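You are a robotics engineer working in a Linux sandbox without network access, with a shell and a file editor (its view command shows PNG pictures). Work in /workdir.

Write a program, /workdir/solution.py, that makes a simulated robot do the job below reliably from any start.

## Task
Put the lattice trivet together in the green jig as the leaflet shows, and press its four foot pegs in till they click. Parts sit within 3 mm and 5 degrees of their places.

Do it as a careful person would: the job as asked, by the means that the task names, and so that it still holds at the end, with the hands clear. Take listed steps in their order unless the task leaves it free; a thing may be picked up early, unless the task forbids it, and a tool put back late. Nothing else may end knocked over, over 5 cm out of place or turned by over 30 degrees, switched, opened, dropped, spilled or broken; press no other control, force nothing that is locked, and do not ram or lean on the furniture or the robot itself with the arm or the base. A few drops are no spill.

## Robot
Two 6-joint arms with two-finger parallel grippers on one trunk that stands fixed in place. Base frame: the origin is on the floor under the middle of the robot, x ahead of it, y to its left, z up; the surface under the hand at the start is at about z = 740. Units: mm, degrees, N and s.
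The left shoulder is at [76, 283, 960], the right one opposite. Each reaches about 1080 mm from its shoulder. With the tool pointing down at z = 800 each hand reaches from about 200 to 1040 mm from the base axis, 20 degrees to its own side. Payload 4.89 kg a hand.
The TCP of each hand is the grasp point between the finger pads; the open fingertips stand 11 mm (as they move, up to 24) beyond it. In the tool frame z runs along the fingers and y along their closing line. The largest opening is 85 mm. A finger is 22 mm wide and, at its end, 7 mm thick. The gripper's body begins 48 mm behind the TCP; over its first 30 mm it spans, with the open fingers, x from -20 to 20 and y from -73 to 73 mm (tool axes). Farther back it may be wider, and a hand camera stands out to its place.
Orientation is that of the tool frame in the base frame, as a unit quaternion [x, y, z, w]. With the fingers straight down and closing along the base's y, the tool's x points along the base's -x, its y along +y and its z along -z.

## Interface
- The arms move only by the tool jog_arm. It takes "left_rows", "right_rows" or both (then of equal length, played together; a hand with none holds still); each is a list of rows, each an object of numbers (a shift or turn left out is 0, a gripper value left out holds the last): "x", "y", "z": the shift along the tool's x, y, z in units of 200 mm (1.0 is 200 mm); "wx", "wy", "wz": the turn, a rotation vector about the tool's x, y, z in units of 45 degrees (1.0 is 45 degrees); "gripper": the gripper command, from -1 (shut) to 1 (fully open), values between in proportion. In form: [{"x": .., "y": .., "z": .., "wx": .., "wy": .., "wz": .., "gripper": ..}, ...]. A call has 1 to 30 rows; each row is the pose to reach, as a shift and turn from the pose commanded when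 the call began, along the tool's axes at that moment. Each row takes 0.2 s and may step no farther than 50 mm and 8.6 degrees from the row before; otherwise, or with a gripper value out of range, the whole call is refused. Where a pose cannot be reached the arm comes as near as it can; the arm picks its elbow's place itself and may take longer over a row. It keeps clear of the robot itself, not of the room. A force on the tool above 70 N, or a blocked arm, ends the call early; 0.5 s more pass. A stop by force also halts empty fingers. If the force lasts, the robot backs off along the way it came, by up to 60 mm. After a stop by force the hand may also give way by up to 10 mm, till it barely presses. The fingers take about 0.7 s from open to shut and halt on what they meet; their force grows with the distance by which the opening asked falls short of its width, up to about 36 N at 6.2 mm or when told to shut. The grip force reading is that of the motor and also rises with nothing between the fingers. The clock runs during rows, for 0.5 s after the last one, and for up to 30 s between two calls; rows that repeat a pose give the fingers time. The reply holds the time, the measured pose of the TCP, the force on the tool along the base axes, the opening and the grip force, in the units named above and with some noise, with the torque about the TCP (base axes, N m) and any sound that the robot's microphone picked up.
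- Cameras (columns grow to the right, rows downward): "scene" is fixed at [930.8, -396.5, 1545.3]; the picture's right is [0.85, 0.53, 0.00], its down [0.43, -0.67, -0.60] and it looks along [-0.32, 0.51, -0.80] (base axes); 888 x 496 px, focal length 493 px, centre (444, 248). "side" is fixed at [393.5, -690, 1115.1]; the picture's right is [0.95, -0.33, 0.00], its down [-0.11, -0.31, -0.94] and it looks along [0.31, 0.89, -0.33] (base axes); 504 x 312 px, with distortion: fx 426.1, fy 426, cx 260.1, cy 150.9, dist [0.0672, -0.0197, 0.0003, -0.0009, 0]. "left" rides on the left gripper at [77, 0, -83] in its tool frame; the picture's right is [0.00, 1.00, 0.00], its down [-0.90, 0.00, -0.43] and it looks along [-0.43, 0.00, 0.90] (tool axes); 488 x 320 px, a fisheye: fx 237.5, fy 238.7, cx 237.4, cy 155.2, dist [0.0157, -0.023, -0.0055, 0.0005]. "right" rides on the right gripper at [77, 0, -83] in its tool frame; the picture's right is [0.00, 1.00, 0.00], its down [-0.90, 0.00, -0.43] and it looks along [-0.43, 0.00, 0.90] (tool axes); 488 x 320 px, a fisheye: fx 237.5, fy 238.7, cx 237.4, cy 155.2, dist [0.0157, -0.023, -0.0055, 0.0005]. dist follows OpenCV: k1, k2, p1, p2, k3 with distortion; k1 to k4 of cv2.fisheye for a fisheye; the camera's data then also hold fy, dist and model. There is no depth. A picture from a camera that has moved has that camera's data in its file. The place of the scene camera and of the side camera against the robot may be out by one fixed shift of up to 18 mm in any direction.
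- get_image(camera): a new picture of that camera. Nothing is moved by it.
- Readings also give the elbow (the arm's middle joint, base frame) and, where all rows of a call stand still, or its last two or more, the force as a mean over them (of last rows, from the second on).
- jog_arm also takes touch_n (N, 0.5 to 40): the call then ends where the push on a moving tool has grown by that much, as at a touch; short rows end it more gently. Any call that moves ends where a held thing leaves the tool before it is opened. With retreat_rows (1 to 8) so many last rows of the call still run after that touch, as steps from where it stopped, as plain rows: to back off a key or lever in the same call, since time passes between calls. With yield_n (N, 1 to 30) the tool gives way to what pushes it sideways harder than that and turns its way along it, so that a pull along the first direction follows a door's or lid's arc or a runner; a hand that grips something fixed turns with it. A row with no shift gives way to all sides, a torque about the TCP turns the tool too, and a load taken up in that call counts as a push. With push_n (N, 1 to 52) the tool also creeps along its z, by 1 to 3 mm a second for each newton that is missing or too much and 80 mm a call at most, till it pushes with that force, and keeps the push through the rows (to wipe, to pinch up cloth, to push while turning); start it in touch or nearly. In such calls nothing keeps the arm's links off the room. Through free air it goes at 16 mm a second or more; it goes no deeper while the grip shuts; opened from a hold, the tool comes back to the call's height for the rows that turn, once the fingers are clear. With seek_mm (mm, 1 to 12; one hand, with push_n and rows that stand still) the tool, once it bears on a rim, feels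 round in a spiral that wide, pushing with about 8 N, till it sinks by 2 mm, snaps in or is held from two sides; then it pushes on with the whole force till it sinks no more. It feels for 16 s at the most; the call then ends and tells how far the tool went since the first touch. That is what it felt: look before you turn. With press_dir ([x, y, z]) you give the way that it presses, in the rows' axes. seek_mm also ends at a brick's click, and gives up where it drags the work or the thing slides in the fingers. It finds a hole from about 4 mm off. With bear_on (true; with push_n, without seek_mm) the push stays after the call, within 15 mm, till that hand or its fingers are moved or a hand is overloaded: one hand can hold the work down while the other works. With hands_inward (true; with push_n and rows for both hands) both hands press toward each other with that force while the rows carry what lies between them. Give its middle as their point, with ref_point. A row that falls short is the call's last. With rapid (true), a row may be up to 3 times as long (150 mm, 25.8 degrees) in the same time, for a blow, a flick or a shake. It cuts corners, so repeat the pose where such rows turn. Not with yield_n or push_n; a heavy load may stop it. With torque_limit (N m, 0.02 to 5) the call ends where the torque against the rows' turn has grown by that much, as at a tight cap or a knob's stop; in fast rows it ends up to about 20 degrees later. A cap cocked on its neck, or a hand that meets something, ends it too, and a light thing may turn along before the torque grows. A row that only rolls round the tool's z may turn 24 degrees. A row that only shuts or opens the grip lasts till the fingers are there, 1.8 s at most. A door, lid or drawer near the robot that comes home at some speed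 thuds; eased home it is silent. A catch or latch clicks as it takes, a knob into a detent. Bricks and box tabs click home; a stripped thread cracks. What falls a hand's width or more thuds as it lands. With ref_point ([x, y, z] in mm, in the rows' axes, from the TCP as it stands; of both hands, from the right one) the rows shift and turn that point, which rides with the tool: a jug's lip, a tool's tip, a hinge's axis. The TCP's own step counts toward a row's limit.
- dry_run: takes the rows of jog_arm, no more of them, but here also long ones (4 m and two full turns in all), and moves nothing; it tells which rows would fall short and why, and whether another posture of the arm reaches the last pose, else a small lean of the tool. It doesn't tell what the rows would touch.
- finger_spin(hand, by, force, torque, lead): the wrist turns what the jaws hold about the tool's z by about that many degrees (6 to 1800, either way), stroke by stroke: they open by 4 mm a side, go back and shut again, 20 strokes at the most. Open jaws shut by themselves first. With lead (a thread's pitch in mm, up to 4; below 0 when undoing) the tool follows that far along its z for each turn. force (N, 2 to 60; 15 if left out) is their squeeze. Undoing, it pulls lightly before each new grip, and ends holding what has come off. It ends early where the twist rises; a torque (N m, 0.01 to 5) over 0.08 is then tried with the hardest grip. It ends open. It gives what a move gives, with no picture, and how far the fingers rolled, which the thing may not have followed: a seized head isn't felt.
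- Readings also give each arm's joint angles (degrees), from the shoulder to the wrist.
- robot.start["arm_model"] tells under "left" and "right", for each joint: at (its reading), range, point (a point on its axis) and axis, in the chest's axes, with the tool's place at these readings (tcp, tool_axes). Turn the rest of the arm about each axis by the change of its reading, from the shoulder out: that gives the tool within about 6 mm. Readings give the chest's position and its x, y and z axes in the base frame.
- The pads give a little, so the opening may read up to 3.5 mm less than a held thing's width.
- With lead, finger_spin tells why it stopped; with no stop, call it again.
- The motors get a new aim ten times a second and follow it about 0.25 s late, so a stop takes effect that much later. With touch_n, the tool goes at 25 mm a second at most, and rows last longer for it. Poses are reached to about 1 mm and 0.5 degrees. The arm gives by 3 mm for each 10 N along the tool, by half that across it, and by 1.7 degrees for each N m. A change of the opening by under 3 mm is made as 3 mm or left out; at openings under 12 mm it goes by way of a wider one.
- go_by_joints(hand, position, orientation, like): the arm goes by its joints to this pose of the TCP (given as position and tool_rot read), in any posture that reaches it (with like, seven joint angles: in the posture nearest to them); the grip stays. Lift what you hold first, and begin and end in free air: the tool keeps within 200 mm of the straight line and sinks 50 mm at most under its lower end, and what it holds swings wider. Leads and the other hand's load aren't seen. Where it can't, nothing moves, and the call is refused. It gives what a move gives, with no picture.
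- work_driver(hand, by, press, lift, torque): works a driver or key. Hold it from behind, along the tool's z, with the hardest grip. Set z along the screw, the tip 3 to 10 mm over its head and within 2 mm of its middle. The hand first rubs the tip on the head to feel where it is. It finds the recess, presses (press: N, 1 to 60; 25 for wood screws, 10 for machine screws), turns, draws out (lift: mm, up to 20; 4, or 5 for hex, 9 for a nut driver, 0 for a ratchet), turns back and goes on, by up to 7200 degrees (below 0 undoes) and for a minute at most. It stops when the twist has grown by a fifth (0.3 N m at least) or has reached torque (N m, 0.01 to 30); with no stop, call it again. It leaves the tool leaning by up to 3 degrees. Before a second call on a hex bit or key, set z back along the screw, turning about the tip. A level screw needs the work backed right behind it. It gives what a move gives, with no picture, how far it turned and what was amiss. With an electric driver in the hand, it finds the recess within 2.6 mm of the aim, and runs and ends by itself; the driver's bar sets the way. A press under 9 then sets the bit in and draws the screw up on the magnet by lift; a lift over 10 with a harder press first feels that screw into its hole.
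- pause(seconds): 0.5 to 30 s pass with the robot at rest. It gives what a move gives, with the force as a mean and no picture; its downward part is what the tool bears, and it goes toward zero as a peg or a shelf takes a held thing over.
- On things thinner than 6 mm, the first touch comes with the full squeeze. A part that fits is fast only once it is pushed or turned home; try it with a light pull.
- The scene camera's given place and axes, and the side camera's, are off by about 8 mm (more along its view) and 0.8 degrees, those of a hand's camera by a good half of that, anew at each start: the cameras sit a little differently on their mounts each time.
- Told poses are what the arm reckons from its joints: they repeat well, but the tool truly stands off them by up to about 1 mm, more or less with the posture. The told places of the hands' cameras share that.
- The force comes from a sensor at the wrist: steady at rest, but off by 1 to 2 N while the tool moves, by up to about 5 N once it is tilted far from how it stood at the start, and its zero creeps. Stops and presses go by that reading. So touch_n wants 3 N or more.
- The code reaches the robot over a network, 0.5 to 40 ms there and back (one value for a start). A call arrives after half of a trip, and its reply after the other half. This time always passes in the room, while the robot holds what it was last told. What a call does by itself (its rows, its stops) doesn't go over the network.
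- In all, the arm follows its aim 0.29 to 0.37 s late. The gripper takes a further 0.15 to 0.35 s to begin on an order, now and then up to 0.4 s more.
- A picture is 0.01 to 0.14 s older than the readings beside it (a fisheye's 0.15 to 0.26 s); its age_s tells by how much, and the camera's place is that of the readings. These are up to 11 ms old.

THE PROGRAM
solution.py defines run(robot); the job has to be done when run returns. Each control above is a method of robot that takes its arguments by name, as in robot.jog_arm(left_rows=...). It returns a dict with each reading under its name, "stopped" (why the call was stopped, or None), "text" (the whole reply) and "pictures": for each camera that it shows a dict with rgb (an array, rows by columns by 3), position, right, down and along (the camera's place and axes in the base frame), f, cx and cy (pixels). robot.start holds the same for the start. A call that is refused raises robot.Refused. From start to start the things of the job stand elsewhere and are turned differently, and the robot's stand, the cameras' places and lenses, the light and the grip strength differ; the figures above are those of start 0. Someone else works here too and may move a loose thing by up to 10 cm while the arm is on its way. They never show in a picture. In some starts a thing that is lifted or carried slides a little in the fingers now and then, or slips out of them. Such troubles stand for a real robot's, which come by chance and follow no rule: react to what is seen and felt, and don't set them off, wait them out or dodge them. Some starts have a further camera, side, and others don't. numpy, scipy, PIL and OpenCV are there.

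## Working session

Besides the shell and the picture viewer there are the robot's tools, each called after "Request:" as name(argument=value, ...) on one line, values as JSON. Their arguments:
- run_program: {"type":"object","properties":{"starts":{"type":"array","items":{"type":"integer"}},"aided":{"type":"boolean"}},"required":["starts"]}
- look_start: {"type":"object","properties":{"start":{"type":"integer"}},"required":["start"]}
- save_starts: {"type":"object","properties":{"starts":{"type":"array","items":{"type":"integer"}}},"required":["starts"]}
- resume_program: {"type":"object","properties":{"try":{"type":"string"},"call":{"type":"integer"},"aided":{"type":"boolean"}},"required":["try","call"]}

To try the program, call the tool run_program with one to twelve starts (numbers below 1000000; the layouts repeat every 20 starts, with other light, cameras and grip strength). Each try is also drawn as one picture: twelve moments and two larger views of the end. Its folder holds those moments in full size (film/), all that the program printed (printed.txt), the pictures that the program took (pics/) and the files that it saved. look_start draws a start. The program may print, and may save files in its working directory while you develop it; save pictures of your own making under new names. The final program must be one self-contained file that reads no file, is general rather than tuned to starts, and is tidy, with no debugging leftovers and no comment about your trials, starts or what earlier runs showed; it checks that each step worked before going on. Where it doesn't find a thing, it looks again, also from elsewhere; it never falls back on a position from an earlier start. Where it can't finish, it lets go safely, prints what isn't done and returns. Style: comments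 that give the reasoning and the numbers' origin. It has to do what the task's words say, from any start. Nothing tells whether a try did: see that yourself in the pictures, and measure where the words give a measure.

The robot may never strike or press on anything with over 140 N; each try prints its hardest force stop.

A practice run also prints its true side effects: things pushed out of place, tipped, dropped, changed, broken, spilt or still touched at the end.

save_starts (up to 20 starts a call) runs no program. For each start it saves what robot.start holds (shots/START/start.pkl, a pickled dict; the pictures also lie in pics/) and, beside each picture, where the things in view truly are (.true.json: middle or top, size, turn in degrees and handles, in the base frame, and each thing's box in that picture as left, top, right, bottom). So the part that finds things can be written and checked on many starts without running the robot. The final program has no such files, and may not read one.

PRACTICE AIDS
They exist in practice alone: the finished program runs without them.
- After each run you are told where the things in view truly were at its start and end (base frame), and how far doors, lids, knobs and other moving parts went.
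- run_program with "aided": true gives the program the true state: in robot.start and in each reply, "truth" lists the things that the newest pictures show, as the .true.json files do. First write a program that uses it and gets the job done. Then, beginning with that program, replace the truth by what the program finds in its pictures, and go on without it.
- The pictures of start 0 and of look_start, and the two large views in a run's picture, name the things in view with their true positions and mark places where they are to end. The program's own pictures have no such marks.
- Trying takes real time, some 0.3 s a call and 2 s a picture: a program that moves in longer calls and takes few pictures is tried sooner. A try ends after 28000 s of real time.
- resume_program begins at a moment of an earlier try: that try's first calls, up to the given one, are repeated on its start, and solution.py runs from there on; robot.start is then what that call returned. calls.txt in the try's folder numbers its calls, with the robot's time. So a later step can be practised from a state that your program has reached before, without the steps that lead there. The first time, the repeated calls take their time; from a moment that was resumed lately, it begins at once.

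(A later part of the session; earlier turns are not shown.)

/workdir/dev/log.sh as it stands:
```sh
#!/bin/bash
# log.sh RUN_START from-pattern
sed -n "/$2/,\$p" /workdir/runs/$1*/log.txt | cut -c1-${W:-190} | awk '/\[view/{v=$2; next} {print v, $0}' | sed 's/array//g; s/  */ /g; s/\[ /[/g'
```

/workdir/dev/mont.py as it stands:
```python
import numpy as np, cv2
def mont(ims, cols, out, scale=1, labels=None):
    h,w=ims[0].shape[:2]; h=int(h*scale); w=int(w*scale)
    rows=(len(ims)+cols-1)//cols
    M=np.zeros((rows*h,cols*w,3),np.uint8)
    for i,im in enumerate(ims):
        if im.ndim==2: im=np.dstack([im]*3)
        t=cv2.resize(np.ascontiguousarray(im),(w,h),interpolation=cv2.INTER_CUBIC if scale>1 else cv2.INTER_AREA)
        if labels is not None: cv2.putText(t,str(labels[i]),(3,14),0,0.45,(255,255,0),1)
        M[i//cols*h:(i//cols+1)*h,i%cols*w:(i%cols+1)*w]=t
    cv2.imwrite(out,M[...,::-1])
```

Request:
run_program(starts=[60,61,62,63,64,65,66,67,68,69,70,71], aided=true)

```text
start 60: the program ran to its end; ended at 632 s after 330 calls; force stops 0; side effects: none; picture: runs/012_start60/film.png
truly, at the start (base frame, mm): drilled walnut slat middle [646.0, 315.0, 769.0], turned -88.0 degrees; drilled maple slat middle [702.0, -175.0, 769.0], turned -92.0 degrees; plain walnut slat middle [590.0, 315.0, 769.0], turned -89.0 degrees; plain maple slat middle [758.0, -175.0, 769.0], turned -91.0 degrees; plain walnut slat middle [758.0, 315.0, 769.0], turned -91.0 degrees; plain maple slat middle [646.0, -175.0, 769.0], turned -89.0 degrees; drilled walnut slat middle [702.0, 315.0, 769.0], turned -92.0 degrees; drilled maple slat middle [590.0, -175.0, 769.0], turned -88.0 degrees; foot peg middle [808.0, 145.0, 774.0], turned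 -90.0 degrees; foot peg middle [808.0, 95.0, 774.0], turned -90.0 degrees; foot peg middle [808.0, 45.0, 774.0], turned -90.0 degrees; foot peg middle [808.0, -5.0, 774.0], turned -90.0 degrees; trivet jig middle [653.0, 70.0, 766.0], turned -90.0 degrees; trivet kit board middle [695.0, 70.0, 757.0], turned -90.0 degrees
truly, at the end (base frame, mm): drilled walnut slat middle [583.0, 69.0, 778.0], turned -90.0 degrees; drilled maple slat middle [652.0, 139.0, 777.0], turned -180.0 degrees; plain walnut slat middle [629.0, 70.0, 777.0], turned -90.0 degrees; plain maple slat middle [652.0, 47.0, 777.0], turned 180.0 degrees; plain walnut slat middle [675.0, 70.0, 777.0], turned -90.0 degrees; plain maple slat middle [652.0, 92.0, 777.0], turned 0.0 degrees; drilled walnut slat middle [721.0, 69.0, 778.0], turned -90.0 degrees; drilled maple slat middle [652.0, 0.0, 777.0], turned 0.0 degrees; foot peg middle [721.0, 138.0, 785.0], turned -90.0 degrees; foot peg middle [583.0, 138.0, 785.0], turned -106.0 degrees; foot peg middle [583.0, 0.0, 785.0], turned -90.0 degrees; foot peg middle [721.0, 0.0, 785.0], turned -65.0 degrees; oak drawer pull middle [405.0, -640.0, 754.0], turned 87.0 degrees; walnut candle block middle [485.0, -650.0, 754.0], turned 98.0 degrees; beech door wedge middle [570.0, -640.0, 754.0], turned 94.0 degrees; trivet jig middle [652.0, 70.0, 766.0], turned -90.0 degrees
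The trivet is together and its four pegs are home.

start 61: the program ran to its end; ended at 636 s after 335 calls; force stops 0; side effects: none; picture: runs/012_start61/film.png
truly, at the start (base frame, mm): drilled walnut slat middle [646.0, 265.0, 769.0], turned -88.0 degrees; drilled maple slat middle [702.0, -225.0, 769.0], turned -92.0 degrees; plain walnut slat middle [590.0, 265.0, 769.0], turned -89.0 degrees; plain maple slat middle [758.0, -225.0, 769.0], turned -91.0 degrees; plain walnut slat middle [758.0, 265.0, 769.0], turned -91.0 degrees; plain maple slat middle [646.0, -225.0, 769.0], turned -89.0 degrees; drilled walnut slat middle [702.0, 265.0, 769.0], turned -92.0 degrees; drilled maple slat middle [590.0, -225.0, 769.0], turned -88.0 degrees; foot peg middle [808.0, 95.0, 774.0], turned -90.0 degrees; foot peg middle [808.0, 45.0, 774.0], turned -90.0 degrees; foot peg middle [808.0, -5.0, 774.0], turned -90.0 degrees; foot peg middle [808.0, -55.0, 774.0], turned -90.0 degrees; trivet jig middle [653.0, 20.0, 766.0], turned -90.0 degrees; trivet kit board middle [695.0, 20.0, 757.0], turned -90.0 degrees
truly, at the end (base frame, mm): drilled walnut slat middle [585.0, 19.0, 778.0], turned -90.0 degrees; drilled maple slat middle [653.0, 89.0, 777.0], turned -180.0 degrees; plain walnut slat middle [631.0, 20.0, 777.0], turned -90.0 degrees; plain maple slat middle [654.0, -3.0, 777.0], turned -180.0 degrees; plain walnut slat middle [677.0, 20.0, 777.0], turned -90.0 degrees; plain maple slat middle [654.0, 43.0, 777.0], turned 0.0 degrees; drilled walnut slat middle [723.0, 20.0, 778.0], turned -90.0 degrees; drilled maple slat middle [654.0, -49.0, 777.0], turned 0.0 degrees; foot peg middle [722.0, 89.0, 785.0], turned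 -89.0 degrees; foot peg middle [584.0, 88.0, 785.0], turned -90.0 degrees; foot peg middle [585.0, -50.0, 785.0], turned -90.0 degrees; foot peg middle [723.0, -49.0, 785.0], turned -89.0 degrees; oak drawer pull middle [405.0, -690.0, 754.0], turned 87.0 degrees; walnut candle block middle [485.0, -700.0, 754.0], turned 98.0 degrees; beech door wedge middle [570.0, -690.0, 754.0], turned 94.0 degrees
The trivet is together and its four pegs are home.

start 62: the program ran to its end; ended at 575 s after 321 calls; force stops 0; side effects: none; picture: runs/012_start62/film.png
truly, at the start (base frame, mm): drilled walnut slat middle [646.0, 315.0, 769.0], turned -88.0 degrees; drilled maple slat middle [702.0, -175.0, 769.0], turned -92.0 degrees; plain walnut slat middle [590.0, 315.0, 769.0], turned -89.0 degrees; plain maple slat middle [758.0, -175.0, 769.0], turned -91.0 degrees; plain walnut slat middle [758.0, 315.0, 769.0], turned -91.0 degrees; plain maple slat middle [646.0, -175.0, 769.0], turned -89.0 degrees; drilled walnut slat middle [702.0, 315.0, 769.0], turned -92.0 degrees; drilled maple slat middle [590.0, -175.0, 769.0], turned -88.0 degrees; foot peg middle [808.0, 145.0, 774.0], turned -90.0 degrees; foot peg middle [808.0, 95.0, 774.0], turned -90.0 degrees; foot peg middle [808.0, 45.0, 774.0], turned -90.0 degrees; foot peg middle [808.0, -5.0, 774.0], turned -90.0 degrees; trivet jig middle [653.0, 70.0, 766.0], turned -90.0 degrees; trivet kit board middle [695.0, 70.0, 757.0], turned -90.0 degrees
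truly, at the end (base frame, mm): drilled walnut slat middle [585.0, 70.0, 778.0], turned -90.0 degrees; drilled maple slat middle [653.0, 139.0, 777.0], turned -180.0 degrees; plain walnut slat middle [631.0, 70.0, 777.0], turned -90.0 degrees; plain maple slat middle [654.0, 47.0, 777.0], turned -180.0 degrees; plain walnut slat middle [677.0, 70.0, 777.0], turned -90.0 degrees; plain maple slat middle [654.0, 93.0, 777.0], turned 0.0 degrees; drilled walnut slat middle [723.0, 71.0, 778.0], turned -90.0 degrees; drilled maple slat middle [654.0, 1.0, 777.0], turned 0.0 degrees; foot peg middle [723.0, 140.0, 785.0], turned -90.0 degrees; foot peg middle [585.0, 139.0, 785.0], turned -90.0 degrees; foot peg middle [585.0, 1.0, 785.0], turned -90.0 degrees; foot peg middle [723.0, 2.0, 785.0], turned -90.0 degrees; oak drawer pull middle [405.0, -640.0, 754.0], turned 87.0 degrees; walnut candle block middle [485.0, -650.0, 754.0], turned 98.0 degrees; beech door wedge middle [570.0, -640.0, 754.0], turned 94.0 degrees; trivet jig middle [654.0, 70.0, 766.0], turned -90.0 degrees
The trivet is together and its four pegs are home.

start 63: the program ran to its end; ended at 686 s after 350 calls; force stops 0; side effects: none; picture: runs/012_start63/film.png
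truly, at the start (base frame, mm): drilled walnut slat middle [696.0, 265.0, 769.0], turned -88.0 degrees; drilled maple slat middle [752.0, -225.0, 769.0], turned -92.0 degrees; plain walnut slat middle [640.0, 265.0, 769.0], turned -89.0 degrees; plain maple slat middle [808.0, -225.0, 769.0], turned -91.0 degrees; plain walnut slat middle [808.0, 265.0, 769.0], turned -91.0 degrees; plain maple slat middle [696.0, -225.0, 769.0], turned -89.0 degrees; drilled walnut slat middle [752.0, 265.0, 769.0], turned -92.0 degrees; drilled maple slat middle [640.0, -225.0, 769.0], turned -88.0 degrees; foot peg middle [858.0, 95.0, 774.0], turned -90.0 degrees; foot peg middle [858.0, 45.0, 774.0], turned -90.0 degrees; foot peg middle [858.0, -5.0, 774.0], turned -90.0 degrees; foot peg middle [858.0, -55.0, 774.0], turned -90.0 degrees; trivet jig middle [703.0, 20.0, 766.0], turned -90.0 degrees; trivet kit board middle [745.0, 20.0, 757.0], turned -90.0 degrees
truly, at the end (base frame, mm): drilled walnut slat middle [635.0, 21.0, 778.0], turned -90.0 degrees; drilled maple slat middle [703.0, 90.0, 777.0], turned 180.0 degrees; plain walnut slat middle [680.0, 21.0, 777.0], turned -90.0 degrees; plain maple slat middle [704.0, -2.0, 777.0], turned 180.0 degrees; plain walnut slat middle [726.0, 21.0, 777.0], turned -90.0 degrees; plain maple slat middle [704.0, 44.0, 777.0], turned 0.0 degrees; drilled walnut slat middle [773.0, 20.0, 778.0], turned -90.0 degrees; drilled maple slat middle [704.0, -48.0, 777.0], turned 0.0 degrees; foot peg middle [773.0, 89.0, 785.0], turned -90.0 degrees; foot peg middle [635.0, -48.0, 785.0], turned -90.0 degrees; foot peg middle [635.0, 90.0, 785.0], turned -90.0 degrees; foot peg middle [773.0, -49.0, 785.0], turned -89.0 degrees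; oak drawer pull middle [455.0, -690.0, 754.0], turned 87.0 degrees; walnut candle block middle [535.0, -700.0, 754.0], turned 98.0 degrees; beech door wedge middle [620.0, -690.0, 754.0], turned 94.0 degrees
The trivet is together and its four pegs are home.

start 64: the program ran to its end; ended at 769 s after 404 calls; force stops 0; side effects: none; picture: runs/012_start64/film.png
truly, at the start (base frame, mm): drilled walnut slat middle [596.0, 265.0, 769.0], turned -88.0 degrees; drilled maple slat middle [652.0, -225.0, 769.0], turned -92.0 degrees; plain walnut slat middle [540.0, 265.0, 769.0], turned -89.0 degrees; plain maple slat middle [708.0, -225.0, 769.0], turned -91.0 degrees; plain walnut slat middle [708.0, 265.0, 769.0], turned -91.0 degrees; plain maple slat middle [596.0, -225.0, 769.0], turned -89.0 degrees; drilled walnut slat middle [652.0, 265.0, 769.0], turned -92.0 degrees; drilled maple slat middle [540.0, -225.0, 769.0], turned -88.0 degrees; foot peg middle [758.0, 95.0, 774.0], turned -90.0 degrees; foot peg middle [758.0, 45.0, 774.0], turned -90.0 degrees; foot peg middle [758.0, -5.0, 774.0], turned -90.0 degrees; foot peg middle [758.0, -55.0, 774.0], turned -90.0 degrees; trivet jig middle [603.0, 20.0, 766.0], turned -90.0 degrees; trivet kit board middle [645.0, 20.0, 757.0], turned -90.0 degrees
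truly, at the end (base frame, mm): drilled walnut slat middle [535.0, 22.0, 778.0], turned -90.0 degrees; drilled maple slat middle [603.0, -48.0, 777.0], turned 180.0 degrees; plain walnut slat middle [581.0, 21.0, 777.0], turned -90.0 degrees; plain maple slat middle [604.0, -2.0, 777.0], turned 180.0 degrees; plain walnut slat middle [627.0, 21.0, 777.0], turned -90.0 degrees; plain maple slat middle [604.0, 44.0, 777.0], turned 0.0 degrees; drilled walnut slat middle [673.0, 21.0, 778.0], turned -90.0 degrees; drilled maple slat middle [604.0, 90.0, 777.0], turned 0.0 degrees; foot peg middle [673.0, 90.0, 785.0], turned -90.0 degrees; foot peg middle [535.0, -47.0, 785.0], turned -89.0 degrees; foot peg middle [535.0, 91.0, 785.0], turned -90.0 degrees; foot peg middle [672.0, -48.0, 785.0], turned -90.0 degrees; walnut candle block middle [435.0, -700.0, 754.0], turned 98.0 degrees; oak drawer pull middle [355.0, -690.0, 754.0], turned 87.0 degrees; beech door wedge middle [520.0, -690.0, 754.0], turned 94.0 degrees
the plain maple slat is 8 mm off its seat; trying again
The trivet is together and its four pegs are home.

start 65: the program ran to its end; ended at 746 s after 372 calls; force stops 0; side effects: none; picture: runs/012_start65/film.png
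truly, at the start (base frame, mm): drilled walnut slat middle [646.0, 315.0, 769.0], turned -88.0 degrees; drilled maple slat middle [702.0, -175.0, 769.0], turned -92.0 degrees; plain walnut slat middle [590.0, 315.0, 769.0], turned -89.0 degrees; plain maple slat middle [758.0, -175.0, 769.0], turned -91.0 degrees; plain walnut slat middle [758.0, 315.0, 769.0], turned -91.0 degrees; plain maple slat middle [646.0, -175.0, 769.0], turned -89.0 degrees; drilled walnut slat middle [702.0, 315.0, 769.0], turned -92.0 degrees; drilled maple slat middle [590.0, -175.0, 769.0], turned -88.0 degrees; foot peg middle [808.0, 145.0, 774.0], turned -90.0 degrees; foot peg middle [808.0, 95.0, 774.0], turned -90.0 degrees; foot peg middle [808.0, 45.0, 774.0], turned -90.0 degrees; foot peg middle [808.0, -5.0, 774.0], turned -90.0 degrees; trivet jig middle [653.0, 70.0, 766.0], turned -90.0 degrees; trivet kit board middle [695.0, 70.0, 757.0], turned -90.0 degrees
truly, at the end (base frame, mm): drilled walnut slat middle [584.0, 71.0, 778.0], turned -90.0 degrees; drilled maple slat middle [653.0, 140.0, 777.0], turned 180.0 degrees; plain walnut slat middle [630.0, 71.0, 777.0], turned -90.0 degrees; plain maple slat middle [653.0, 48.0, 777.0], turned 180.0 degrees; plain walnut slat middle [676.0, 71.0, 777.0], turned -90.0 degrees; plain maple slat middle [653.0, 94.0, 777.0], turned 180.0 degrees; drilled walnut slat middle [722.0, 71.0, 778.0], turned -90.0 degrees; drilled maple slat middle [652.0, 2.0, 777.0], turned 0.0 degrees; foot peg middle [722.0, 140.0, 785.0], turned -90.0 degrees; foot peg middle [584.0, 2.0, 785.0], turned -91.0 degrees; foot peg middle [584.0, 140.0, 785.0], turned -90.0 degrees; foot peg middle [722.0, 2.0, 785.0], turned -90.0 degrees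; oak drawer pull middle [405.0, -640.0, 754.0], turned 87.0 degrees; walnut candle block middle [485.0, -650.0, 754.0], turned 98.0 degrees; beech door wedge middle [570.0, -640.0, 754.0], turned 94.0 degrees; trivet jig middle [653.0, 71.0, 766.0], turned -90.0 degrees
the drilled walnut slat slipped out of the fingers; trying again
the plain maple slat slipped out of the fingers; trying again
the drilled maple slat slipped out of the fingers; trying again
The trivet is together and its four pegs are home.

start 66: the program ran to its end; ended at 618 s after 324 calls; force stops 0; side effects: none; picture: runs/012_start66/film.png
truly, at the start (base frame, mm): drilled walnut slat middle [646.0, 265.0, 769.0], turned -88.0 degrees; drilled maple slat middle [702.0, -225.0, 769.0], turned -92.0 degrees; plain walnut slat middle [590.0, 265.0, 769.0], turned -89.0 degrees; plain maple slat middle [758.0, -225.0, 769.0], turned -91.0 degrees; plain walnut slat middle [758.0, 265.0, 769.0], turned -91.0 degrees; plain maple slat middle [646.0, -225.0, 769.0], turned -89.0 degrees; drilled walnut slat middle [702.0, 265.0, 769.0], turned -92.0 degrees; drilled maple slat middle [590.0, -225.0, 769.0], turned -88.0 degrees; foot peg middle [808.0, 95.0, 774.0], turned -90.0 degrees; foot peg middle [808.0, 45.0, 774.0], turned -90.0 degrees; foot peg middle [808.0, -5.0, 774.0], turned -90.0 degrees; foot peg middle [808.0, -55.0, 774.0], turned -90.0 degrees; trivet jig middle [653.0, 20.0, 766.0], turned -90.0 degrees; trivet kit board middle [695.0, 20.0, 757.0], turned -90.0 degrees
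truly, at the end (base frame, mm): drilled walnut slat middle [584.0, 20.0, 778.0], turned -90.0 degrees; drilled maple slat middle [653.0, 89.0, 777.0], turned -180.0 degrees; plain walnut slat middle [630.0, 20.0, 777.0], turned -90.0 degrees; plain maple slat middle [653.0, -3.0, 777.0], turned -180.0 degrees; plain walnut slat middle [676.0, 20.0, 777.0], turned -90.0 degrees; plain maple slat middle [653.0, 43.0, 777.0], turned 0.0 degrees; drilled walnut slat middle [722.0, 20.0, 778.0], turned -90.0 degrees; drilled maple slat middle [653.0, -49.0, 777.0], turned 0.0 degrees; foot peg middle [722.0, 89.0, 785.0], turned -90.0 degrees; foot peg middle [584.0, -49.0, 785.0], turned -90.0 degrees; foot peg middle [584.0, 89.0, 785.0], turned -89.0 degrees; foot peg middle [722.0, -49.0, 785.0], turned -89.0 degrees; oak drawer pull middle [405.0, -690.0, 754.0], turned 87.0 degrees; walnut candle block middle [485.0, -700.0, 754.0], turned 98.0 degrees; beech door wedge middle [570.0, -690.0, 754.0], turned 94.0 degrees
The trivet is together and its four pegs are home.

start 67: the program ran to its end; ended at 647 s after 339 calls; force stops 0; side effects: none; picture: runs/012_start67/film.png
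truly, at the start (base frame, mm): drilled walnut slat middle [646.0, 265.0, 769.0], turned -88.0 degrees; drilled maple slat middle [702.0, -225.0, 769.0], turned -92.0 degrees; plain walnut slat middle [590.0, 265.0, 769.0], turned -89.0 degrees; plain maple slat middle [758.0, -225.0, 769.0], turned -91.0 degrees; plain walnut slat middle [758.0, 265.0, 769.0], turned -91.0 degrees; plain maple slat middle [646.0, -225.0, 769.0], turned -89.0 degrees; drilled walnut slat middle [702.0, 265.0, 769.0], turned -92.0 degrees; drilled maple slat middle [590.0, -225.0, 769.0], turned -88.0 degrees; foot peg middle [808.0, 95.0, 774.0], turned -90.0 degrees; foot peg middle [808.0, 45.0, 774.0], turned -90.0 degrees; foot peg middle [808.0, -5.0, 774.0], turned -90.0 degrees; foot peg middle [808.0, -55.0, 774.0], turned -90.0 degrees; trivet jig middle [653.0, 20.0, 766.0], turned -90.0 degrees; trivet kit board middle [695.0, 20.0, 757.0], turned -90.0 degrees
truly, at the end (base frame, mm): drilled walnut slat middle [585.0, 20.0, 778.0], turned -90.0 degrees; drilled maple slat middle [654.0, 89.0, 777.0], turned 180.0 degrees; plain walnut slat middle [631.0, 20.0, 777.0], turned -90.0 degrees; plain maple slat middle [654.0, -3.0, 777.0], turned 180.0 degrees; plain walnut slat middle [677.0, 20.0, 777.0], turned -90.0 degrees; plain maple slat middle [654.0, 43.0, 777.0], turned 0.0 degrees; drilled walnut slat middle [723.0, 20.0, 778.0], turned -90.0 degrees; drilled maple slat middle [654.0, -49.0, 777.0], turned 0.0 degrees; foot peg middle [723.0, 89.0, 785.0], turned -90.0 degrees; foot peg middle [585.0, 89.0, 785.0], turned -91.0 degrees; foot peg middle [585.0, -49.0, 785.0], turned -89.0 degrees; foot peg middle [723.0, -49.0, 785.0], turned -90.0 degrees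; oak drawer pull middle [405.0, -690.0, 754.0], turned 87.0 degrees; walnut candle block middle [485.0, -700.0, 754.0], turned 98.0 degrees; beech door wedge middle [570.0, -690.0, 754.0], turned 94.0 degrees
the drilled walnut slat is not where it was; trying again
The trivet is together and its four pegs are home.

start 68: the program ran to its end; ended at 674 s after 348 calls; force stops 0; side effects: none; picture: runs/012_start68/film.png
truly, at the start (base frame, mm): drilled walnut slat middle [596.0, 315.0, 769.0], turned -88.0 degrees; drilled maple slat middle [652.0, -175.0, 769.0], turned -92.0 degrees; plain walnut slat middle [540.0, 315.0, 769.0], turned -89.0 degrees; plain maple slat middle [708.0, -175.0, 769.0], turned -91.0 degrees; plain walnut slat middle [708.0, 315.0, 769.0], turned -91.0 degrees; plain maple slat middle [596.0, -175.0, 769.0], turned -89.0 degrees; drilled walnut slat middle [652.0, 315.0, 769.0], turned -92.0 degrees; drilled maple slat middle [540.0, -175.0, 769.0], turned -88.0 degrees; foot peg middle [758.0, 145.0, 774.0], turned -90.0 degrees; foot peg middle [758.0, 95.0, 774.0], turned -90.0 degrees; foot peg middle [758.0, 45.0, 774.0], turned -90.0 degrees; foot peg middle [758.0, -5.0, 774.0], turned -90.0 degrees; trivet jig middle [603.0, 70.0, 766.0], turned -90.0 degrees; trivet kit board middle [645.0, 70.0, 757.0], turned -90.0 degrees
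truly, at the end (base frame, mm): drilled walnut slat middle [534.0, 70.0, 778.0], turned -90.0 degrees; drilled maple slat middle [603.0, 139.0, 777.0], turned -180.0 degrees; plain walnut slat middle [581.0, 71.0, 777.0], turned -90.0 degrees; plain maple slat middle [604.0, 48.0, 777.0], turned -180.0 degrees; plain walnut slat middle [627.0, 71.0, 777.0], turned -90.0 degrees; plain maple slat middle [604.0, 94.0, 777.0], turned -180.0 degrees; drilled walnut slat middle [672.0, 71.0, 778.0], turned -90.0 degrees; drilled maple slat middle [603.0, 2.0, 777.0], turned 0.0 degrees; foot peg middle [672.0, 140.0, 785.0], turned -91.0 degrees; foot peg middle [534.0, 139.0, 785.0], turned -90.0 degrees; foot peg middle [535.0, 1.0, 785.0], turned -107.0 degrees; foot peg middle [673.0, 2.0, 785.0], turned -89.0 degrees; walnut candle block middle [435.0, -650.0, 754.0], turned 98.0 degrees; oak drawer pull middle [355.0, -640.0, 754.0], turned 87.0 degrees; beech door wedge middle [520.0, -640.0, 754.0], turned 94.0 degrees; trivet jig middle [604.0, 71.0, 766.0], turned -90.0 degrees
the plain walnut slat slipped out of the fingers; trying again
The trivet is together and its four pegs are home.

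start 69: the program ran to its end; ended at 603 s after 324 calls; force stops 0; side effects: none; picture: runs/012_start69/film.png
truly, at the start (base frame, mm): drilled walnut slat middle [646.0, 365.0, 769.0], turned -88.0 degrees; drilled maple slat middle [702.0, -125.0, 769.0], turned -92.0 degrees; plain walnut slat middle [590.0, 365.0, 769.0], turned -89.0 degrees; plain maple slat middle [758.0, -125.0, 769.0], turned -91.0 degrees; plain walnut slat middle [758.0, 365.0, 769.0], turned -91.0 degrees; plain maple slat middle [646.0, -125.0, 769.0], turned -89.0 degrees; drilled walnut slat middle [702.0, 365.0, 769.0], turned -92.0 degrees; drilled maple slat middle [590.0, -125.0, 769.0], turned -88.0 degrees; foot peg middle [808.0, 195.0, 774.0], turned -90.0 degrees; foot peg middle [808.0, 145.0, 774.0], turned -90.0 degrees; foot peg middle [808.0, 95.0, 774.0], turned -90.0 degrees; foot peg middle [808.0, 45.0, 774.0], turned -90.0 degrees; trivet jig middle [653.0, 120.0, 766.0], turned -90.0 degrees; trivet kit board middle [695.0, 120.0, 757.0], turned -90.0 degrees
truly, at the end (base frame, mm): drilled walnut slat middle [584.0, 120.0, 778.0], turned -90.0 degrees; drilled maple slat middle [653.0, 189.0, 777.0], turned -180.0 degrees; plain walnut slat middle [630.0, 120.0, 777.0], turned -90.0 degrees; plain maple slat middle [653.0, 97.0, 777.0], turned -180.0 degrees; plain walnut slat middle [676.0, 120.0, 777.0], turned -90.0 degrees; plain maple slat middle [653.0, 143.0, 777.0], turned 0.0 degrees; drilled walnut slat middle [722.0, 120.0, 778.0], turned -90.0 degrees; drilled maple slat middle [653.0, 51.0, 777.0], turned 0.0 degrees; foot peg middle [722.0, 189.0, 785.0], turned -90.0 degrees; foot peg middle [584.0, 51.0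, 785.0], turned -90.0 degrees; foot peg middle [584.0, 189.0, 785.0], turned -90.0 degrees; foot peg middle [723.0, 51.0, 785.0], turned -90.0 degrees; oak drawer pull middle [405.0, -590.0, 754.0], turned 87.0 degrees; walnut candle block middle [485.0, -600.0, 754.0], turned 98.0 degrees; beech door wedge middle [570.0, -590.0, 754.0], turned 94.0 degrees; trivet jig middle [654.0, 120.0, 766.0], turned -90.0 degrees
The trivet is together and its four pegs are home.

start 70: the program ran to its end; ended at 647 s after 340 calls; force stops 0; side effects: none; picture: runs/012_start70/film.png
truly, at the start (base frame, mm): drilled walnut slat middle [696.0, 215.0, 769.0], turned -88.0 degrees; drilled maple slat middle [752.0, -275.0, 769.0], turned -92.0 degrees; plain walnut slat middle [640.0, 215.0, 769.0], turned -89.0 degrees; plain maple slat middle [808.0, -275.0, 769.0], turned -91.0 degrees; plain walnut slat middle [808.0, 215.0, 769.0], turned -91.0 degrees; plain maple slat middle [696.0, -275.0, 769.0], turned -89.0 degrees; drilled walnut slat middle [752.0, 215.0, 769.0], turned -92.0 degrees; drilled maple slat middle [640.0, -275.0, 769.0], turned -88.0 degrees; foot peg middle [858.0, 45.0, 774.0], turned -90.0 degrees; foot peg middle [858.0, -5.0, 774.0], turned -90.0 degrees; foot peg middle [858.0, -55.0, 774.0], turned -90.0 degrees; foot peg middle [858.0, -105.0, 774.0], turned -90.0 degrees; trivet jig middle [703.0, -30.0, 766.0], turned -90.0 degrees; trivet kit board middle [745.0, -30.0, 757.0], turned -90.0 degrees
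truly, at the end (base frame, mm): drilled walnut slat middle [635.0, -30.0, 778.0], turned -90.0 degrees; drilled maple slat middle [704.0, 39.0, 777.0], turned -180.0 degrees; plain walnut slat middle [681.0, -30.0, 777.0], turned -90.0 degrees; plain maple slat middle [704.0, -53.0, 777.0], turned -180.0 degrees; plain walnut slat middle [727.0, -30.0, 777.0], turned -90.0 degrees; plain maple slat middle [704.0, -7.0, 777.0], turned 0.0 degrees; drilled walnut slat middle [773.0, -30.0, 778.0], turned -90.0 degrees; drilled maple slat middle [704.0, -99.0, 777.0], turned 0.0 degrees; foot peg middle [773.0, 38.0, 785.0], turned -91.0 degrees; foot peg middle [636.0, 39.0, 785.0], turned -91.0 degrees; foot peg middle [635.0, -99.0, 785.0], turned -91.0 degrees; foot peg middle [773.0, -99.0, 785.0], turned -90.0 degrees; oak drawer pull middle [455.0, -740.0, 754.0], turned 87.0 degrees; walnut candle block middle [535.0, -750.0, 754.0], turned 98.0 degrees
the drilled walnut slat is not where it was; trying again
The trivet is together and its four pegs are home.

start 71: the program ran to its end; ended at 604 s after 321 calls; force stops 0; side effects: none; picture: runs/012_start71/film.png
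truly, at the start (base frame, mm): drilled walnut slat middle [746.0, 365.0, 769.0], turned -88.0 degrees; drilled maple slat middle [802.0, -125.0, 769.0], turned -92.0 degrees; plain walnut slat middle [690.0, 365.0, 769.0], turned -89.0 degrees; plain maple slat middle [858.0, -125.0, 769.0], turned -91.0 degrees; plain walnut slat middle [858.0, 365.0, 769.0], turned -91.0 degrees; plain maple slat middle [746.0, -125.0, 769.0], turned -89.0 degrees; drilled walnut slat middle [802.0, 365.0, 769.0], turned -92.0 degrees; drilled maple slat middle [690.0, -125.0, 769.0], turned -88.0 degrees; foot peg middle [908.0, 195.0, 774.0], turned -90.0 degrees; foot peg middle [908.0, 145.0, 774.0], turned -90.0 degrees; foot peg middle [908.0, 95.0, 774.0], turned -90.0 degrees; foot peg middle [908.0, 45.0, 774.0], turned -90.0 degrees; trivet jig middle [753.0, 120.0, 766.0], turned -90.0 degrees
truly, at the end (base frame, mm): drilled walnut slat middle [685.0, 120.0, 778.0], turned -90.0 degrees; drilled maple slat middle [754.0, 188.0, 777.0], turned 180.0 degrees; plain walnut slat middle [731.0, 119.0, 777.0], turned -90.0 degrees; plain maple slat middle [754.0, 96.0, 777.0], turned 180.0 degrees; plain walnut slat middle [777.0, 119.0, 777.0], turned -90.0 degrees; plain maple slat middle [754.0, 142.0, 777.0], turned 0.0 degrees; drilled walnut slat middle [823.0, 119.0, 778.0], turned -90.0 degrees; drilled maple slat middle [753.0, 50.0, 777.0], turned 0.0 degrees; foot peg middle [823.0, 188.0, 785.0], turned -90.0 degrees; foot peg middle [685.0, 189.0, 785.0], turned -91.0 degrees; foot peg middle [684.0, 51.0, 785.0], turned -90.0 degrees; foot peg middle [822.0, 50.0, 785.0], turned -89.0 degrees; oak drawer pull middle [505.0, -590.0, 754.0], turned 87.0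 degrees; walnut candle block middle [585.0, -600.0, 754.0], turned 98.0 degrees; beech door wedge middle [670.0, -590.0, 754.0], turned 94.0 degrees
The trivet is together and its four pegs are home.
```

```bash
cd /workdir; dev/log.sh 012_start64 '== plain maple' | head -90
```

```text
 == plain maple slat [0. 23.] time 234.1
29] pick 1347/2368 right [-89.2 0. 0. ] [0. 0. 22.] 36 moved [-0.1 0.3 0. 0. -0. -0. ] 0.99 @[-9. -247. -5.] tilt 0 err [-0.4 -1.2 -0.3] tt 0
29] grip 17.9 [-0.4 -0. 22.1] force 33.3
29] route [([-9., -247., 10.]), ([-6., -210., 33.]), ([-4., -152., 25.]), ([-2., -75., 35.]), ([-0., 23., 35.])]
30] jig [0. -2.2 0.3 -0. -0.1 0.2] 0.73
30] load 1 [-1.1 -0.1 -0. ] [0. -0. 0.1] 1.00 @[-2. 25. 36.] tilt 0 err [-1. -1.6 -1.2] tt 0 gap 17.9
31] jig [-0. 0.6 0.3 -0. -0.1 0. ] 0.74
31] load 1 [-1.4 0. -0. ] [0. -0. 0.] 0.99 @[-2. 23. 31.] tilt 0 err [-2.8 -1.2 -0.6] tt 0 gap 17.9
31] touch 0 0 9.4 9.4 [-0.3 0.4] 
31] touch 0 2.5 9.4 7.1 [-0.8 0.3] 
31] touch 0 2.5 9.4 6.5 [-0.8 0.3] 
32] jig [0.6 0.4 0.2 0.1 -0.2 -0.2] 0.61
32] load 1 [-0.7 -0. -0. ] [0. -0. -0.] 0.94 @[-1. 23. 31.] tilt 0 err [-3.3 -1.5 -1.4] tt 0 gap 17.9
32] load 1 [-0.3 -0. 0.1] [-0. -0.8 -0. ] 0.93 @[-1. 23. 31.] tilt 1 err [-2.9 -1.5 -1.3] tt 0 gap 17.9
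32] touch 1 0 9.3 9.2 [-0.3 0.6] 
32] touch 1 2.5 9.3 9.2 [-0.2 0.4] 
32] touch 1 2.5 9.3 9.2 [0.1 0.8] 
32] press 9.9 0.0 [-1.2, -1.1, 9.2] None
32] press 9.3 0.0 [-1.5, -1.2, 10.1] None
32] press 6.7 0.0 [-3.8, -0.2, 9.9] None
32] press 3.1 0.0 [0.9, -0.2, 7.6] None
32] press 6.7 0.0 [-5.8, -3.6, 18.7] None
32] press 3.1 0.0 [-2.8, -2.3, 18.6] None
32] the plain maple slat is 8 mm off its seat; trying again
33] jig [0.3 -0.1 -0.4 -0.1 0.1 -0.2] 0.59
36] spots [('0.74', ([4., 24., 18.])), ('0.43', ([190., 78., 37.])), ('0.17', ([164., 112., 43.])), ('0.15', ([162., -160., 17.]))]
36] identify maple 0.87 1847/3154 @[0. 24. 12.] tilt 4 err [-0.1 -0.7 -0.3] tt 4 roll 1 0.0032869202725010404
36] == plain maple slat [0. 23.] time 368.1
37] pick 1827/2331 right [-0.1 -3.9 0.8] [0. 0. 22.] 36 moved [0.3 -0.1 0. 0. -0. -0.2] 1.00 @[1. 24. 12.] tilt 4 err [0.1 -0.8 -0.3] tt 4
37] grip 17.9 [-0.4 -0. 22.3] force 33.8
38] load 1 [-1. -0.1 -0. ] [0. -0. 0.2] 0.99 @[-0. 24. 36.] tilt 4 err [-0.4 -0.8 -0.6] tt 4 gap 17.9
38] load 1 [-0.7 -0.1 -0.3] [0. -0.4 0.2] 1.00 @[0. 24. 36.] tilt 4 err [-0.2 -0.8 -0.9] tt 4 gap 17.9
38] route [([-0., 24., 41.]), ([0., 23., 41.]), ([0., 23., 41.]), ([0., 23., 41.]), ([-0., 23., 41.])]
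39] jig [-0.2 0.4 0.2 -0. -0.1 0.2] 0.60
39] load 1 [-1.1 -0. -0. ] [0. -0. -0.] 0.98 @[-1. 23. 35.] tilt 0 err [-1.5 -1.5 -0.6] tt 1 gap 17.9
40] jig [0. 0.1 0.2 0. -0.1 -0. ] 0.62
40] load 1 [-0.8 0. -0. ] [0. -0. 0.] 0.97 @[-1. 23. 31.] tilt 0 err [-2.3 -1. -0.9] tt 1 gap 17.9
40] touch 0 0 9.5 9.4 [0. 0.2] 
40] touch 0 2.5 9.5 9.4 [0.3 0.3] 
40] touch 0 2.5 9.5 9.4 [0.2 0.4] 
40] press 9.8 0.0 [-1.9, -1.4, 9.1] None
40] press 9.8 0.0 [-1.8, -1.4, 8.5] None
40] press 9.2 0.0 [-0.7, -0.9, 8.3] None
40] press 0.0 0.0 [1.1, -0.1, 7.7] None
40] press -0.1 0.0 [-4.3, -3.5, 19.7] None
40] press -0.2 0.0 [-4.4, -2.8, 20.5] None
40] == plain maple slat [0. -23.] time 465.1
41] pick 992/2379 right [89.2 0. -0. ] [0. 0. 22.] 36 moved [-0.8 -0.7 0. 0. 0. -0.2] 1.00 @[103. -246. -3.] tilt 0 err [-0.1 -0.7 -0.3] tt 0
41] grip 17.9 [0.2 -0. 21.8] force 33.9
41] route [([103., -246., 20.]), ([77., -220., 27.]), ([51., -174., 27.]), ([26., -109., 33.]), ([0., -23., 35.])]
42] jig [-0.2 -0.4 -0.1 0.2 0.1 -0. ] 0.80
42] load 1 [-0.1 -0.1 -0. ] [0. -0. 0.2] 0.98 @[0. -23. 36.] tilt 0 err [0.4 -1.3 -0.5] tt 0 gap 17.9
43] jig [0.1 0.2 0.2 0.1 0.1 -0. ] 0.80
43] load 1 [-0. -0. -0.] [0. -0. -0.] 0.99 @[0. -23. 32.] tilt 0 err [0.3 -1.2 -0.4] tt 0 gap 17.9
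43] touch 0 0 -0.3 -0.3 [0.5 -0.1] 
43] press -0.3 0.0 [-1.4, -1.5, 9.3] None
43] press -0.2 0.0 [-1.6, -1.0, 8.9] None
43] == drilled maple slat [0. 69.] time 509.6
44] pick 1019/2368 right [-87.8 1.9 5.1] [0. 0. 22.] 36 moved [-0.4 1.1 -0.1 0. 0. 0.2] 0.90 @[-64. -246. 1.] tilt 5 err [0.3 -0.9 3.3] tt 0
44] grip 18.5 [0.2 -0. 22. ] force 33.7
45] load 1 [0.4 0.5 -0. ] [-0. -0. 0.1] 0.90 @[-64. -246. 26.] tilt 6 err [0.1 -1.4 3. ] tt 0 gap 18.5
45] load 1 [0.3 0.4 -1.9] [-0.1 0.1 0. ] 1.00 @[-64. -246. 24.] tilt 5 err [0.2 -1.3 1.1] tt 0 gap 18.5
45] route [([-64., -246., 12.]), ([-78., -226., 11.]), ([-72., -167., 9.]), ([-47., -69., 35.]), ([-0., 69., 35.])]
46] jig [0.5 -0.2 0.3 0.3 -0.1 0. ] 0.74
46] load 1 [0. -0.2 0. ] [0. 0. -0.] 1.00 @[-0. 69. 35.] tilt 0 err [1.3 -0.4 1.1] tt 5 gap 18.5
47] jig [-0.1 0.4 0.2 0.3 -0.1 0. ] 0.72
47] load 1 [-0. -0. 0.] [-0. 0. -0.] 1.00 @[-0. 69. 31.] tilt 0 err [1.2 -0.1 0.6] tt 5 gap 18.5
47] touch 0 0 1.3 1.2 [0.5 0.6] 
47] press -0.4 0.0 [-1.8, -1.2, 8.9] None
47] press -0.5 0.0 [-1.1, -1.0, 7.9] None
47] == drilled maple slat [0. -69.] time 559.0
48] pick 889/2357 right [87.8 0. 0. ] [0. 0. 22.] 36 moved [1.3 0.1 0. 0. -0. -0. ] 0.97 @[47. -245. -2.] tilt 0 err [-0.1 -0.3 -0.3] tt 0
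48] grip 17.9 [0.1 -0. 21.9] force 33.5
48] route [([47., -245., 11.]), ([35., -201., 11.]), ([23., -157., 10.]), ([12., -113., 31.]), ([0., -69., 35.])]
49] jig [-0.7 0. 0. -0.1 -0.1 -0.1] 0.78
49] load 1 [-0.2 -0. 0. ] [0. 0. 0.1] 1.00 @[1. -69. 35.] tilt 0 err [0. -0.7 -1.2] tt 1 gap 17.9
50] jig [0.1 0.2 0.2 -0.1 -0.1 -0.1] 0.77
50] load 1 [-0. -0. 0.] [0. 0. -0.] 0.99 @[0. -69. 32.] tilt 0 err [0.1 -1.1 -1.4] tt 1 gap 17.9
50] touch 0 0 -0.8 -0.8 [0.5 -0.3] 
50] press -0.2 0.0 [-1.5, -0.9, 9.6] None
50] press -0.2 0.0 [-1.1, -1.0, 8.8] None
50] == foot peg [69. -69.] time 603.0
51] pick 93/236 right [-0. -0. -0.] [0. 0. 19.] 34 moved [1.8 0.7 0. -0. 0. -0. ] 0.76 @[155. -76. 1.] tilt 0 err [0.9 -1.1 -0.8] tt 0
51] grip 16.0 [-0.1 -0. 19. ] force 34.1
51] route [([155., -76., 33.]), ([134., -74., 33.]), ([112., -73., 41.]), ([91., -71., 48.]), ([69., -69., 48.])]
52] jig [0. -0.3 -0.1 -0.1 0. 0.1] 0.80
52] load 1 [0.4 -0.1 0. ] [-0. -0. 0.] 0.49 @[69. -69. 41.] tilt 0 err [1.2 -1.4 -0.7] tt 0 gap 16.0
53] jig [0.1 0.1 -0.1 -0.1 0.1 -0. ] 0.80
53] load 1 [-0.1 -0. -0. ] [-0. -0. -0.] 0.49 @[69. -69. 36.] tilt 0 err [1.2 -1.3 -1.1] tt 0 gap 16.0
53] touch 0 0 4.1 3.8 [0.5 -0.2] 
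```

```bash
cd /workdir; grep -h 'seated?' runs/012*/log.txt | sort | uniq -c | head -30; echo; grep -h 'touch' runs/012*/log.txt | awk '{print $2,$3}' | sort | uniq -c; echo; grep -H 'calib' runs/012*/log.txt | cut -c1-200; grep -H 'peg after' runs/012*/log.txt
```

```text
      1       seated? drilled maple slat [  0. -69.] 125 of 2241
      1       seated? drilled maple slat [  0. -69.] 223 of 2402
      1       seated? plain maple slat [  0. -23.] 187 of 2685

    145 0 0
     18 0 2.5
      3 1 0
      5 1 2.5

runs/012_start60/log.txt:calib left [  5.6   4.9   3.1   0.3  -0.   -0.3 652.9  69.9 772.1   0. ] 5 rms 0.15
runs/012_start60/log.txt:calib right [ -0.2  -2.3   1.3   0.1   0.1  -0.1 653.3  69.9 772.6   0.1] 5 rms 0.12
runs/012_start61/log.txt:calib left [ -0.1   2.8  -5.    0.2  -0.1   0.1 653.3  20.3 772.2   0.1] 5 rms 0.16
runs/012_start61/log.txt:calib right [  2.3   1.6   1.8   0.1  -0.1  -0.2 653.1  19.7 772.4  -0.1] 5 rms 0.13
runs/012_start62/log.txt:calib left [ -6.5  -2.1  -8.8  -0.1  -0.1  -0.  652.4  69.5 772.4   0.1] 5 rms 0.18
runs/012_start62/log.txt:calib right [  1.   -1.4  -4.4  -0.1  -0.    0.2 652.7  70.1 772.1   0.1] 5 rms 0.12
runs/012_start63/log.txt:calib left [  0.7   0.3   4.3   0.1   0.4   0.  703.4  20.2 772.5   0. ] 5 rms 0.12
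runs/012_start63/log.txt:calib right [ -1.4   1.3 -10.2  -0.1   0.3  -0.4 702.3  20.6 771.7   0.1] 5 rms 0.14
runs/012_start64/log.txt:calib left [ -2.8   1.1  -8.   -0.1   0.2   0.2 603.2  20.5 772.9  -0. ] 5 rms 0.12
runs/012_start64/log.txt:calib right [  1.1  -2.4   3.2   0.   -0.   -0.6 603.   18.9 771.7   0. ] 5 rms 0.17
runs/012_start65/log.txt:calib left [  1.7  -5.    6.1   0.2   0.1   0.1 653.3  70.  773.1   0.1] 5 rms 0.11
runs/012_start65/log.txt:calib right [  6.8  -1.   -5.7  -0.    0.7  -0.1 653.1  70.1 772.2   0.1] 5 rms 0.14
runs/012_start66/log.txt:calib left [ -2.   -1.7  -4.8   0.3   0.1  -0.3 653.1  20.  772.7   0. ] 5 rms 0.16
runs/012_start66/log.txt:calib right [ -1.9   2.1  -4.2   0.5  -0.1  -0.2 652.9  19.4 771.7   0. ] 5 rms 0.15
runs/012_start67/log.txt:calib left [ -0.5  -2.5   4.5   0.2  -0.2  -0.  653.   20.  772.    0. ] 5 rms 0.18
runs/012_start67/log.txt:calib right [  4.5  -2.2 -11.6  -0.    0.5  -0.5 653.2  19.8 773.    0.1] 5 rms 0.15
runs/012_start68/log.txt:calib left [  0.9   0.   -4.8  -0.1  -0.6  -0.2 602.9  70.6 772.2   0.1] 5 rms 0.16
runs/012_start68/log.txt:calib right [  1.2   1.6   0.9   0.    0.2   0.1 603.   69.9 772.3   0.2] 5 rms 0.16
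runs/012_start69/log.txt:calib left [  4.6  -1.3   3.8   0.6  -0.4   0.1 653.3 119.5 772.6  -0.2] 5 rms 0.12
runs/012_start69/log.txt:calib right [  4.6  -1.2  -6.1   0.    0.1   0.2 652.8 120.1 771.4   0.1] 5 rms 0.13
runs/012_start70/log.txt:calib right [  1.1  -1.6   4.   -0.2   0.4   0.1 703.1 -30.5 772.1   0.1] 5 rms 0.16
runs/012_start70/log.txt:calib left [  4.   -1.4  -3.5   0.2  -0.2  -0.2 702.9 -30.  772.5  -0. ] 5 rms 0.14
runs/012_start71/log.txt:calib left [ -0.1   4.6   6.   -0.1   0.3  -0.3 753.2 120.  772.   -0.1] 5 rms 0.10
runs/012_start71/log.txt:calib right [ -1.4   6.1  -0.7   0.3  -0.3  -0.5 752.7 120.2 772.6  -0.2] 5 rms 0.10
```

```bash
cd /workdir; cat dev/off.py; cat dev/t12.py; grep -h -B3 'touch 0 2.5' runs/012*/log.txt | grep -v view | cut -c1-150 | head -70
```

```text
import sys,pickle,time,glob; sys.path.insert(0,'/workdir/dev')
from sol import *
import sol
from mont import mont
np.set_printoptions(precision=2,suppress=True,linewidth=200)
def unpack(d):
    p=dict(d['pic']); p['rgb']=cv2.imdecode(p['rgb'],1); v=View(p); v.pose=Pose(*d['pose']); v.hand=[Hand(Pose(*d['hand']),d['gap'])]
    v.rgb=v.rgb*d['gain'].astype('f4'); v.truth=d['truth']; return v
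def nearest(views,word,p):
    c=[t for v in views for t in v.truth if word in t['name']]
    return min(c,key=lambda t:np.linalg.norm(np.array(t['centre'])-p)) if c else None
def u8(a): return np.clip(a,0,255).astype('u1')
def load(run):
    return pickle.load(open(glob.glob('/workdir/runs/%s*/views.pkl'%run)[0],'rb'))
def scene_of(r):
    S=[]
    for stuff,dr,p,R,pl in r['scene']:
        q=Part(stuff,Pose(p,R)); q.drilled=dr; q.place=pl and Pose(*pl); S.append(q)
    return S
def overlay(v,S,g=1.):
    d,dep,own=draw(v,S); e=cv2.Canny(u8(d),30,60)>0
    im=u8(255*(v.rgb.clip(0)/255)**g); im[e]=im[e]*.5+np.array([0,127,127]); return im
from off import *
import builtins
exec(open('dbg.py').read().split('LOG =')[0].replace('precision=1','precision=1'))
sol.print=print
def job_of(r):
    j=Job.__new__(Job); S=scene_of(r); j.jig=S[0]; j.racks=[p for p in S if p.stuff=='rack']; j.parts=[p for p in S[1:] if p.stuff not in ('rack','board')]
    class A: level=r['level']
    j.arm=A; return j
def redo(R,ids,stuff,half=200):
    j=job_of(R[ids[0]]); V=[unpack(R[i]['view']) for i in ids]; floor=Floor(j.jig,j.scene()); t=time.time()
    c=np.mean([v.pose((0,0,200)) for v in V],0)
    S=spots(V,j.scene(),stuff,j.board()+np.arange(-7,56,6.2),c[:2],(half,half),floor); print(ids,[('%.2f'%s,np.round(j.jig.pose.inv()(p.p))) for s,p in S[:3]],'%.1fs'%(time.time()-t))
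    j.identify(V,stuff,S[0][1],True); print('      %.1fs'%(time.time()-t)); return j,V
if __name__=='__main__':
    R=load('010_start22')
    for i in (24,27,30,45,48,51,54): redo(R,[i,i+1,i+2],'walnut')
    R=load('010_start21')
    redo(R,[18,19,20],'walnut')
    for i in (62,65,70,73): redo(R,[i,i+1,i+2],'peg')
      jig [ 0.2 -0.1 -0.1  0.4  0.   0. ] 0.76
      load 1 [ 0.  0. -0.] [ 0. -0. -0.] 0.91 @[ 0. 69. 31.] tilt 0 err [ 1.1 -0.7  2.4] tt 0 gap 18.0
    touch 0 0 2.2 2.1 [0.1 0.2] 
    touch 0 2.5 2.2 2.1 [-0.2  0.3] 
    touch 0 2.5 2.2 2.0 [-0.5  0.4] 
--
      load 1 [-1.   0.2  0. ] [ 0. -0. -0.] 0.32 @[-23.   1.  16.] tilt 0 err [ 0.1  1.  -0. ] tt 0 gap 18.0
      load 1 [-1.6  0.5  1.2] [-0.   2.8 -0.2] 0.47 @[-23.   1.  17.] tilt 3 err [0.4 1.6 1.2] tt 0 gap 18.0
    touch 0 0 2.6 2.5 [0.3 0.4] 
    touch 0 2.5 2.6 0.0 [0.2 0.1] 
--
      jig [-0.   0.6  0.3 -0.  -0.1  0. ] 0.74
      load 1 [-1.4  0.  -0. ] [ 0. -0.  0.] 0.99 @[-2. 23. 31.] tilt 0 err [-2.8 -1.2 -0.6] tt 0 gap 17.9
    touch 0 0 9.4 9.4 [-0.3  0.4] 
    touch 0 2.5 9.4 7.1 [-0.8  0.3] 
    touch 0 2.5 9.4 6.5 [-0.8  0.3] 
--
      jig [ 0.   0.1  0.2  0.  -0.1 -0. ] 0.62
      load 1 [-0.8  0.  -0. ] [ 0. -0.  0.] 0.97 @[-1. 23. 31.] tilt 0 err [-2.3 -1.  -0.9] tt 1 gap 17.9
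    touch 0 0 9.5 9.4 [0.  0.2] 
    touch 0 2.5 9.5 9.4 [0.3 0.3] 
    touch 0 2.5 9.5 9.4 [0.2 0.4] 
--
      jig [-0.1 -0.  -0.4 -0.   0.2  0. ] 0.90
      load 1 [ 0.  0. -0.] [ 0. -0.  0.] 0.82 @[-69. -68.  36.] tilt 0 err [-0.7 -1.  -0.3] tt 1 gap 16.0
    touch 0 0 15.5 12.7 [0.1 0. ] 
    touch 0 2.5 15.5 6.0 [0.4 0. ] 
--
      jig [-0.   0.  -0.3  0.1  0.2 -0. ] 0.82
      load 1 [ 0. -0.  0.] [-0.  0.  0.] 0.91 @[-69.  70.  36.] tilt 0 err [ 1.3  0.3 -0.7] tt 0 gap 16.0
    touch 0 0 14.5 11.3 [0.4 0.3] 
    touch 0 2.5 14.5 2.8 [0.5 0.4] 
--
      jig [ 0.1 -0.3  0.  -0.3 -0.   0. ] 0.83
      load 1 [-0.3  0.  -0. ] [-0.  0.  0.] 0.45 @[ 68. -69.  36.] tilt 0 err [ 1.3  0.1 -1.1] tt 0 gap 16.0
    touch 0 0 14.9 14.8 [-0.2 -0.1] 
    touch 0 2.5 14.9 4.0 [-0.4  0.2] 
--
      jig [-0.   0.2  0.   0.1 -0.1  0. ] 0.83
      load 1 [-0.  0.  0.] [-0.  0.  0.] 0.94 @[-69.  69.  36.] tilt 0 err [ 2.4  0.5 -0.3] tt 0 gap 16.0
    touch 0 0 14.1 9.8 [0.2 0.3] 
    touch 0 2.5 14.1 3.8 [-0.   0.7] 
--
      jig [-0.2 -0.   0.1  0.1 -0.  -0.1] 0.79
      load 1 [-0.1  0.  -0. ] [ 0. -0.  0.] 1.00 @[ -1. -22.  32.] tilt 0 err [-0.5 -0.6  1. ] tt 0 gap 18.2
    touch 0 0 7.8 3.8 [-0.1  0.2] 
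    touch 0 2.5 7.8 1.0 [-0.7  0.7] 
--
      jig [-0.1 -0.1  0.   0.3 -0.1  0.1] 0.77
      load 1 [ 0.1  0.  -0. ] [ 0. -0.  0.] 0.91 @[-0. 70. 31.] tilt 0 err [ 0.5 -0.1  2.5] tt 1 gap 18.2
    touch 0 0 1.7 1.6 [0.2 0.6] 
    touch 0 2.5 1.7 1.6 [0.3 0.4] 
    touch 0 2.5 1.7 1.5 [0.4 0.3] 
--
      jig [ 0.   0.1 -0.2 -0.  -0.1  0. ] 0.77
      load 1 [-0.4 -0.   0. ] [-0.  0. -0.] 0.99 @[-1. 23. 31.] tilt 0 err [-1.1 -0.2 -1.5] tt 0 gap 18.0
    touch 0 0 7.5 3.3 [-0.1  0.2] 
    touch 0 2.5 7.5 -1.8 [-0. -0.] 
--
      jig [ 0.2 -0.   0.   0.1 -0.   0. ] 0.78
      load 1 [-1.2  0.  -0. ] [ 0. -0. -0.] 1.00 @[ -1. -22.  32.] tilt 0 err [-1.7 -0.   0. ] tt 1 gap 18.0
    touch 0 0 9.6 9.6 [-0.3  0.4] 
    touch 0 2.5 9.6 -0.6 [-0.8  0.1] 
--
      jig [-0.1  0.  -0.1 -0.3  0.1 -0. ] 0.88
      load 1 [ 0.4 -0.   0. ] [0. 0. 0.] 0.53 @[ 69. -70.  36.] tilt 0 err [ 0.8  0.5 -0.2] tt 1 gap 16.0
    touch 0 0 14.1 11.6 [-0.5 -0.2] 
    touch 0 2.5 14.1 9.4 [-0.9 -0.4] 
    touch 0 2.5 14.1 4.8 [-0.9 -0.2] 
```

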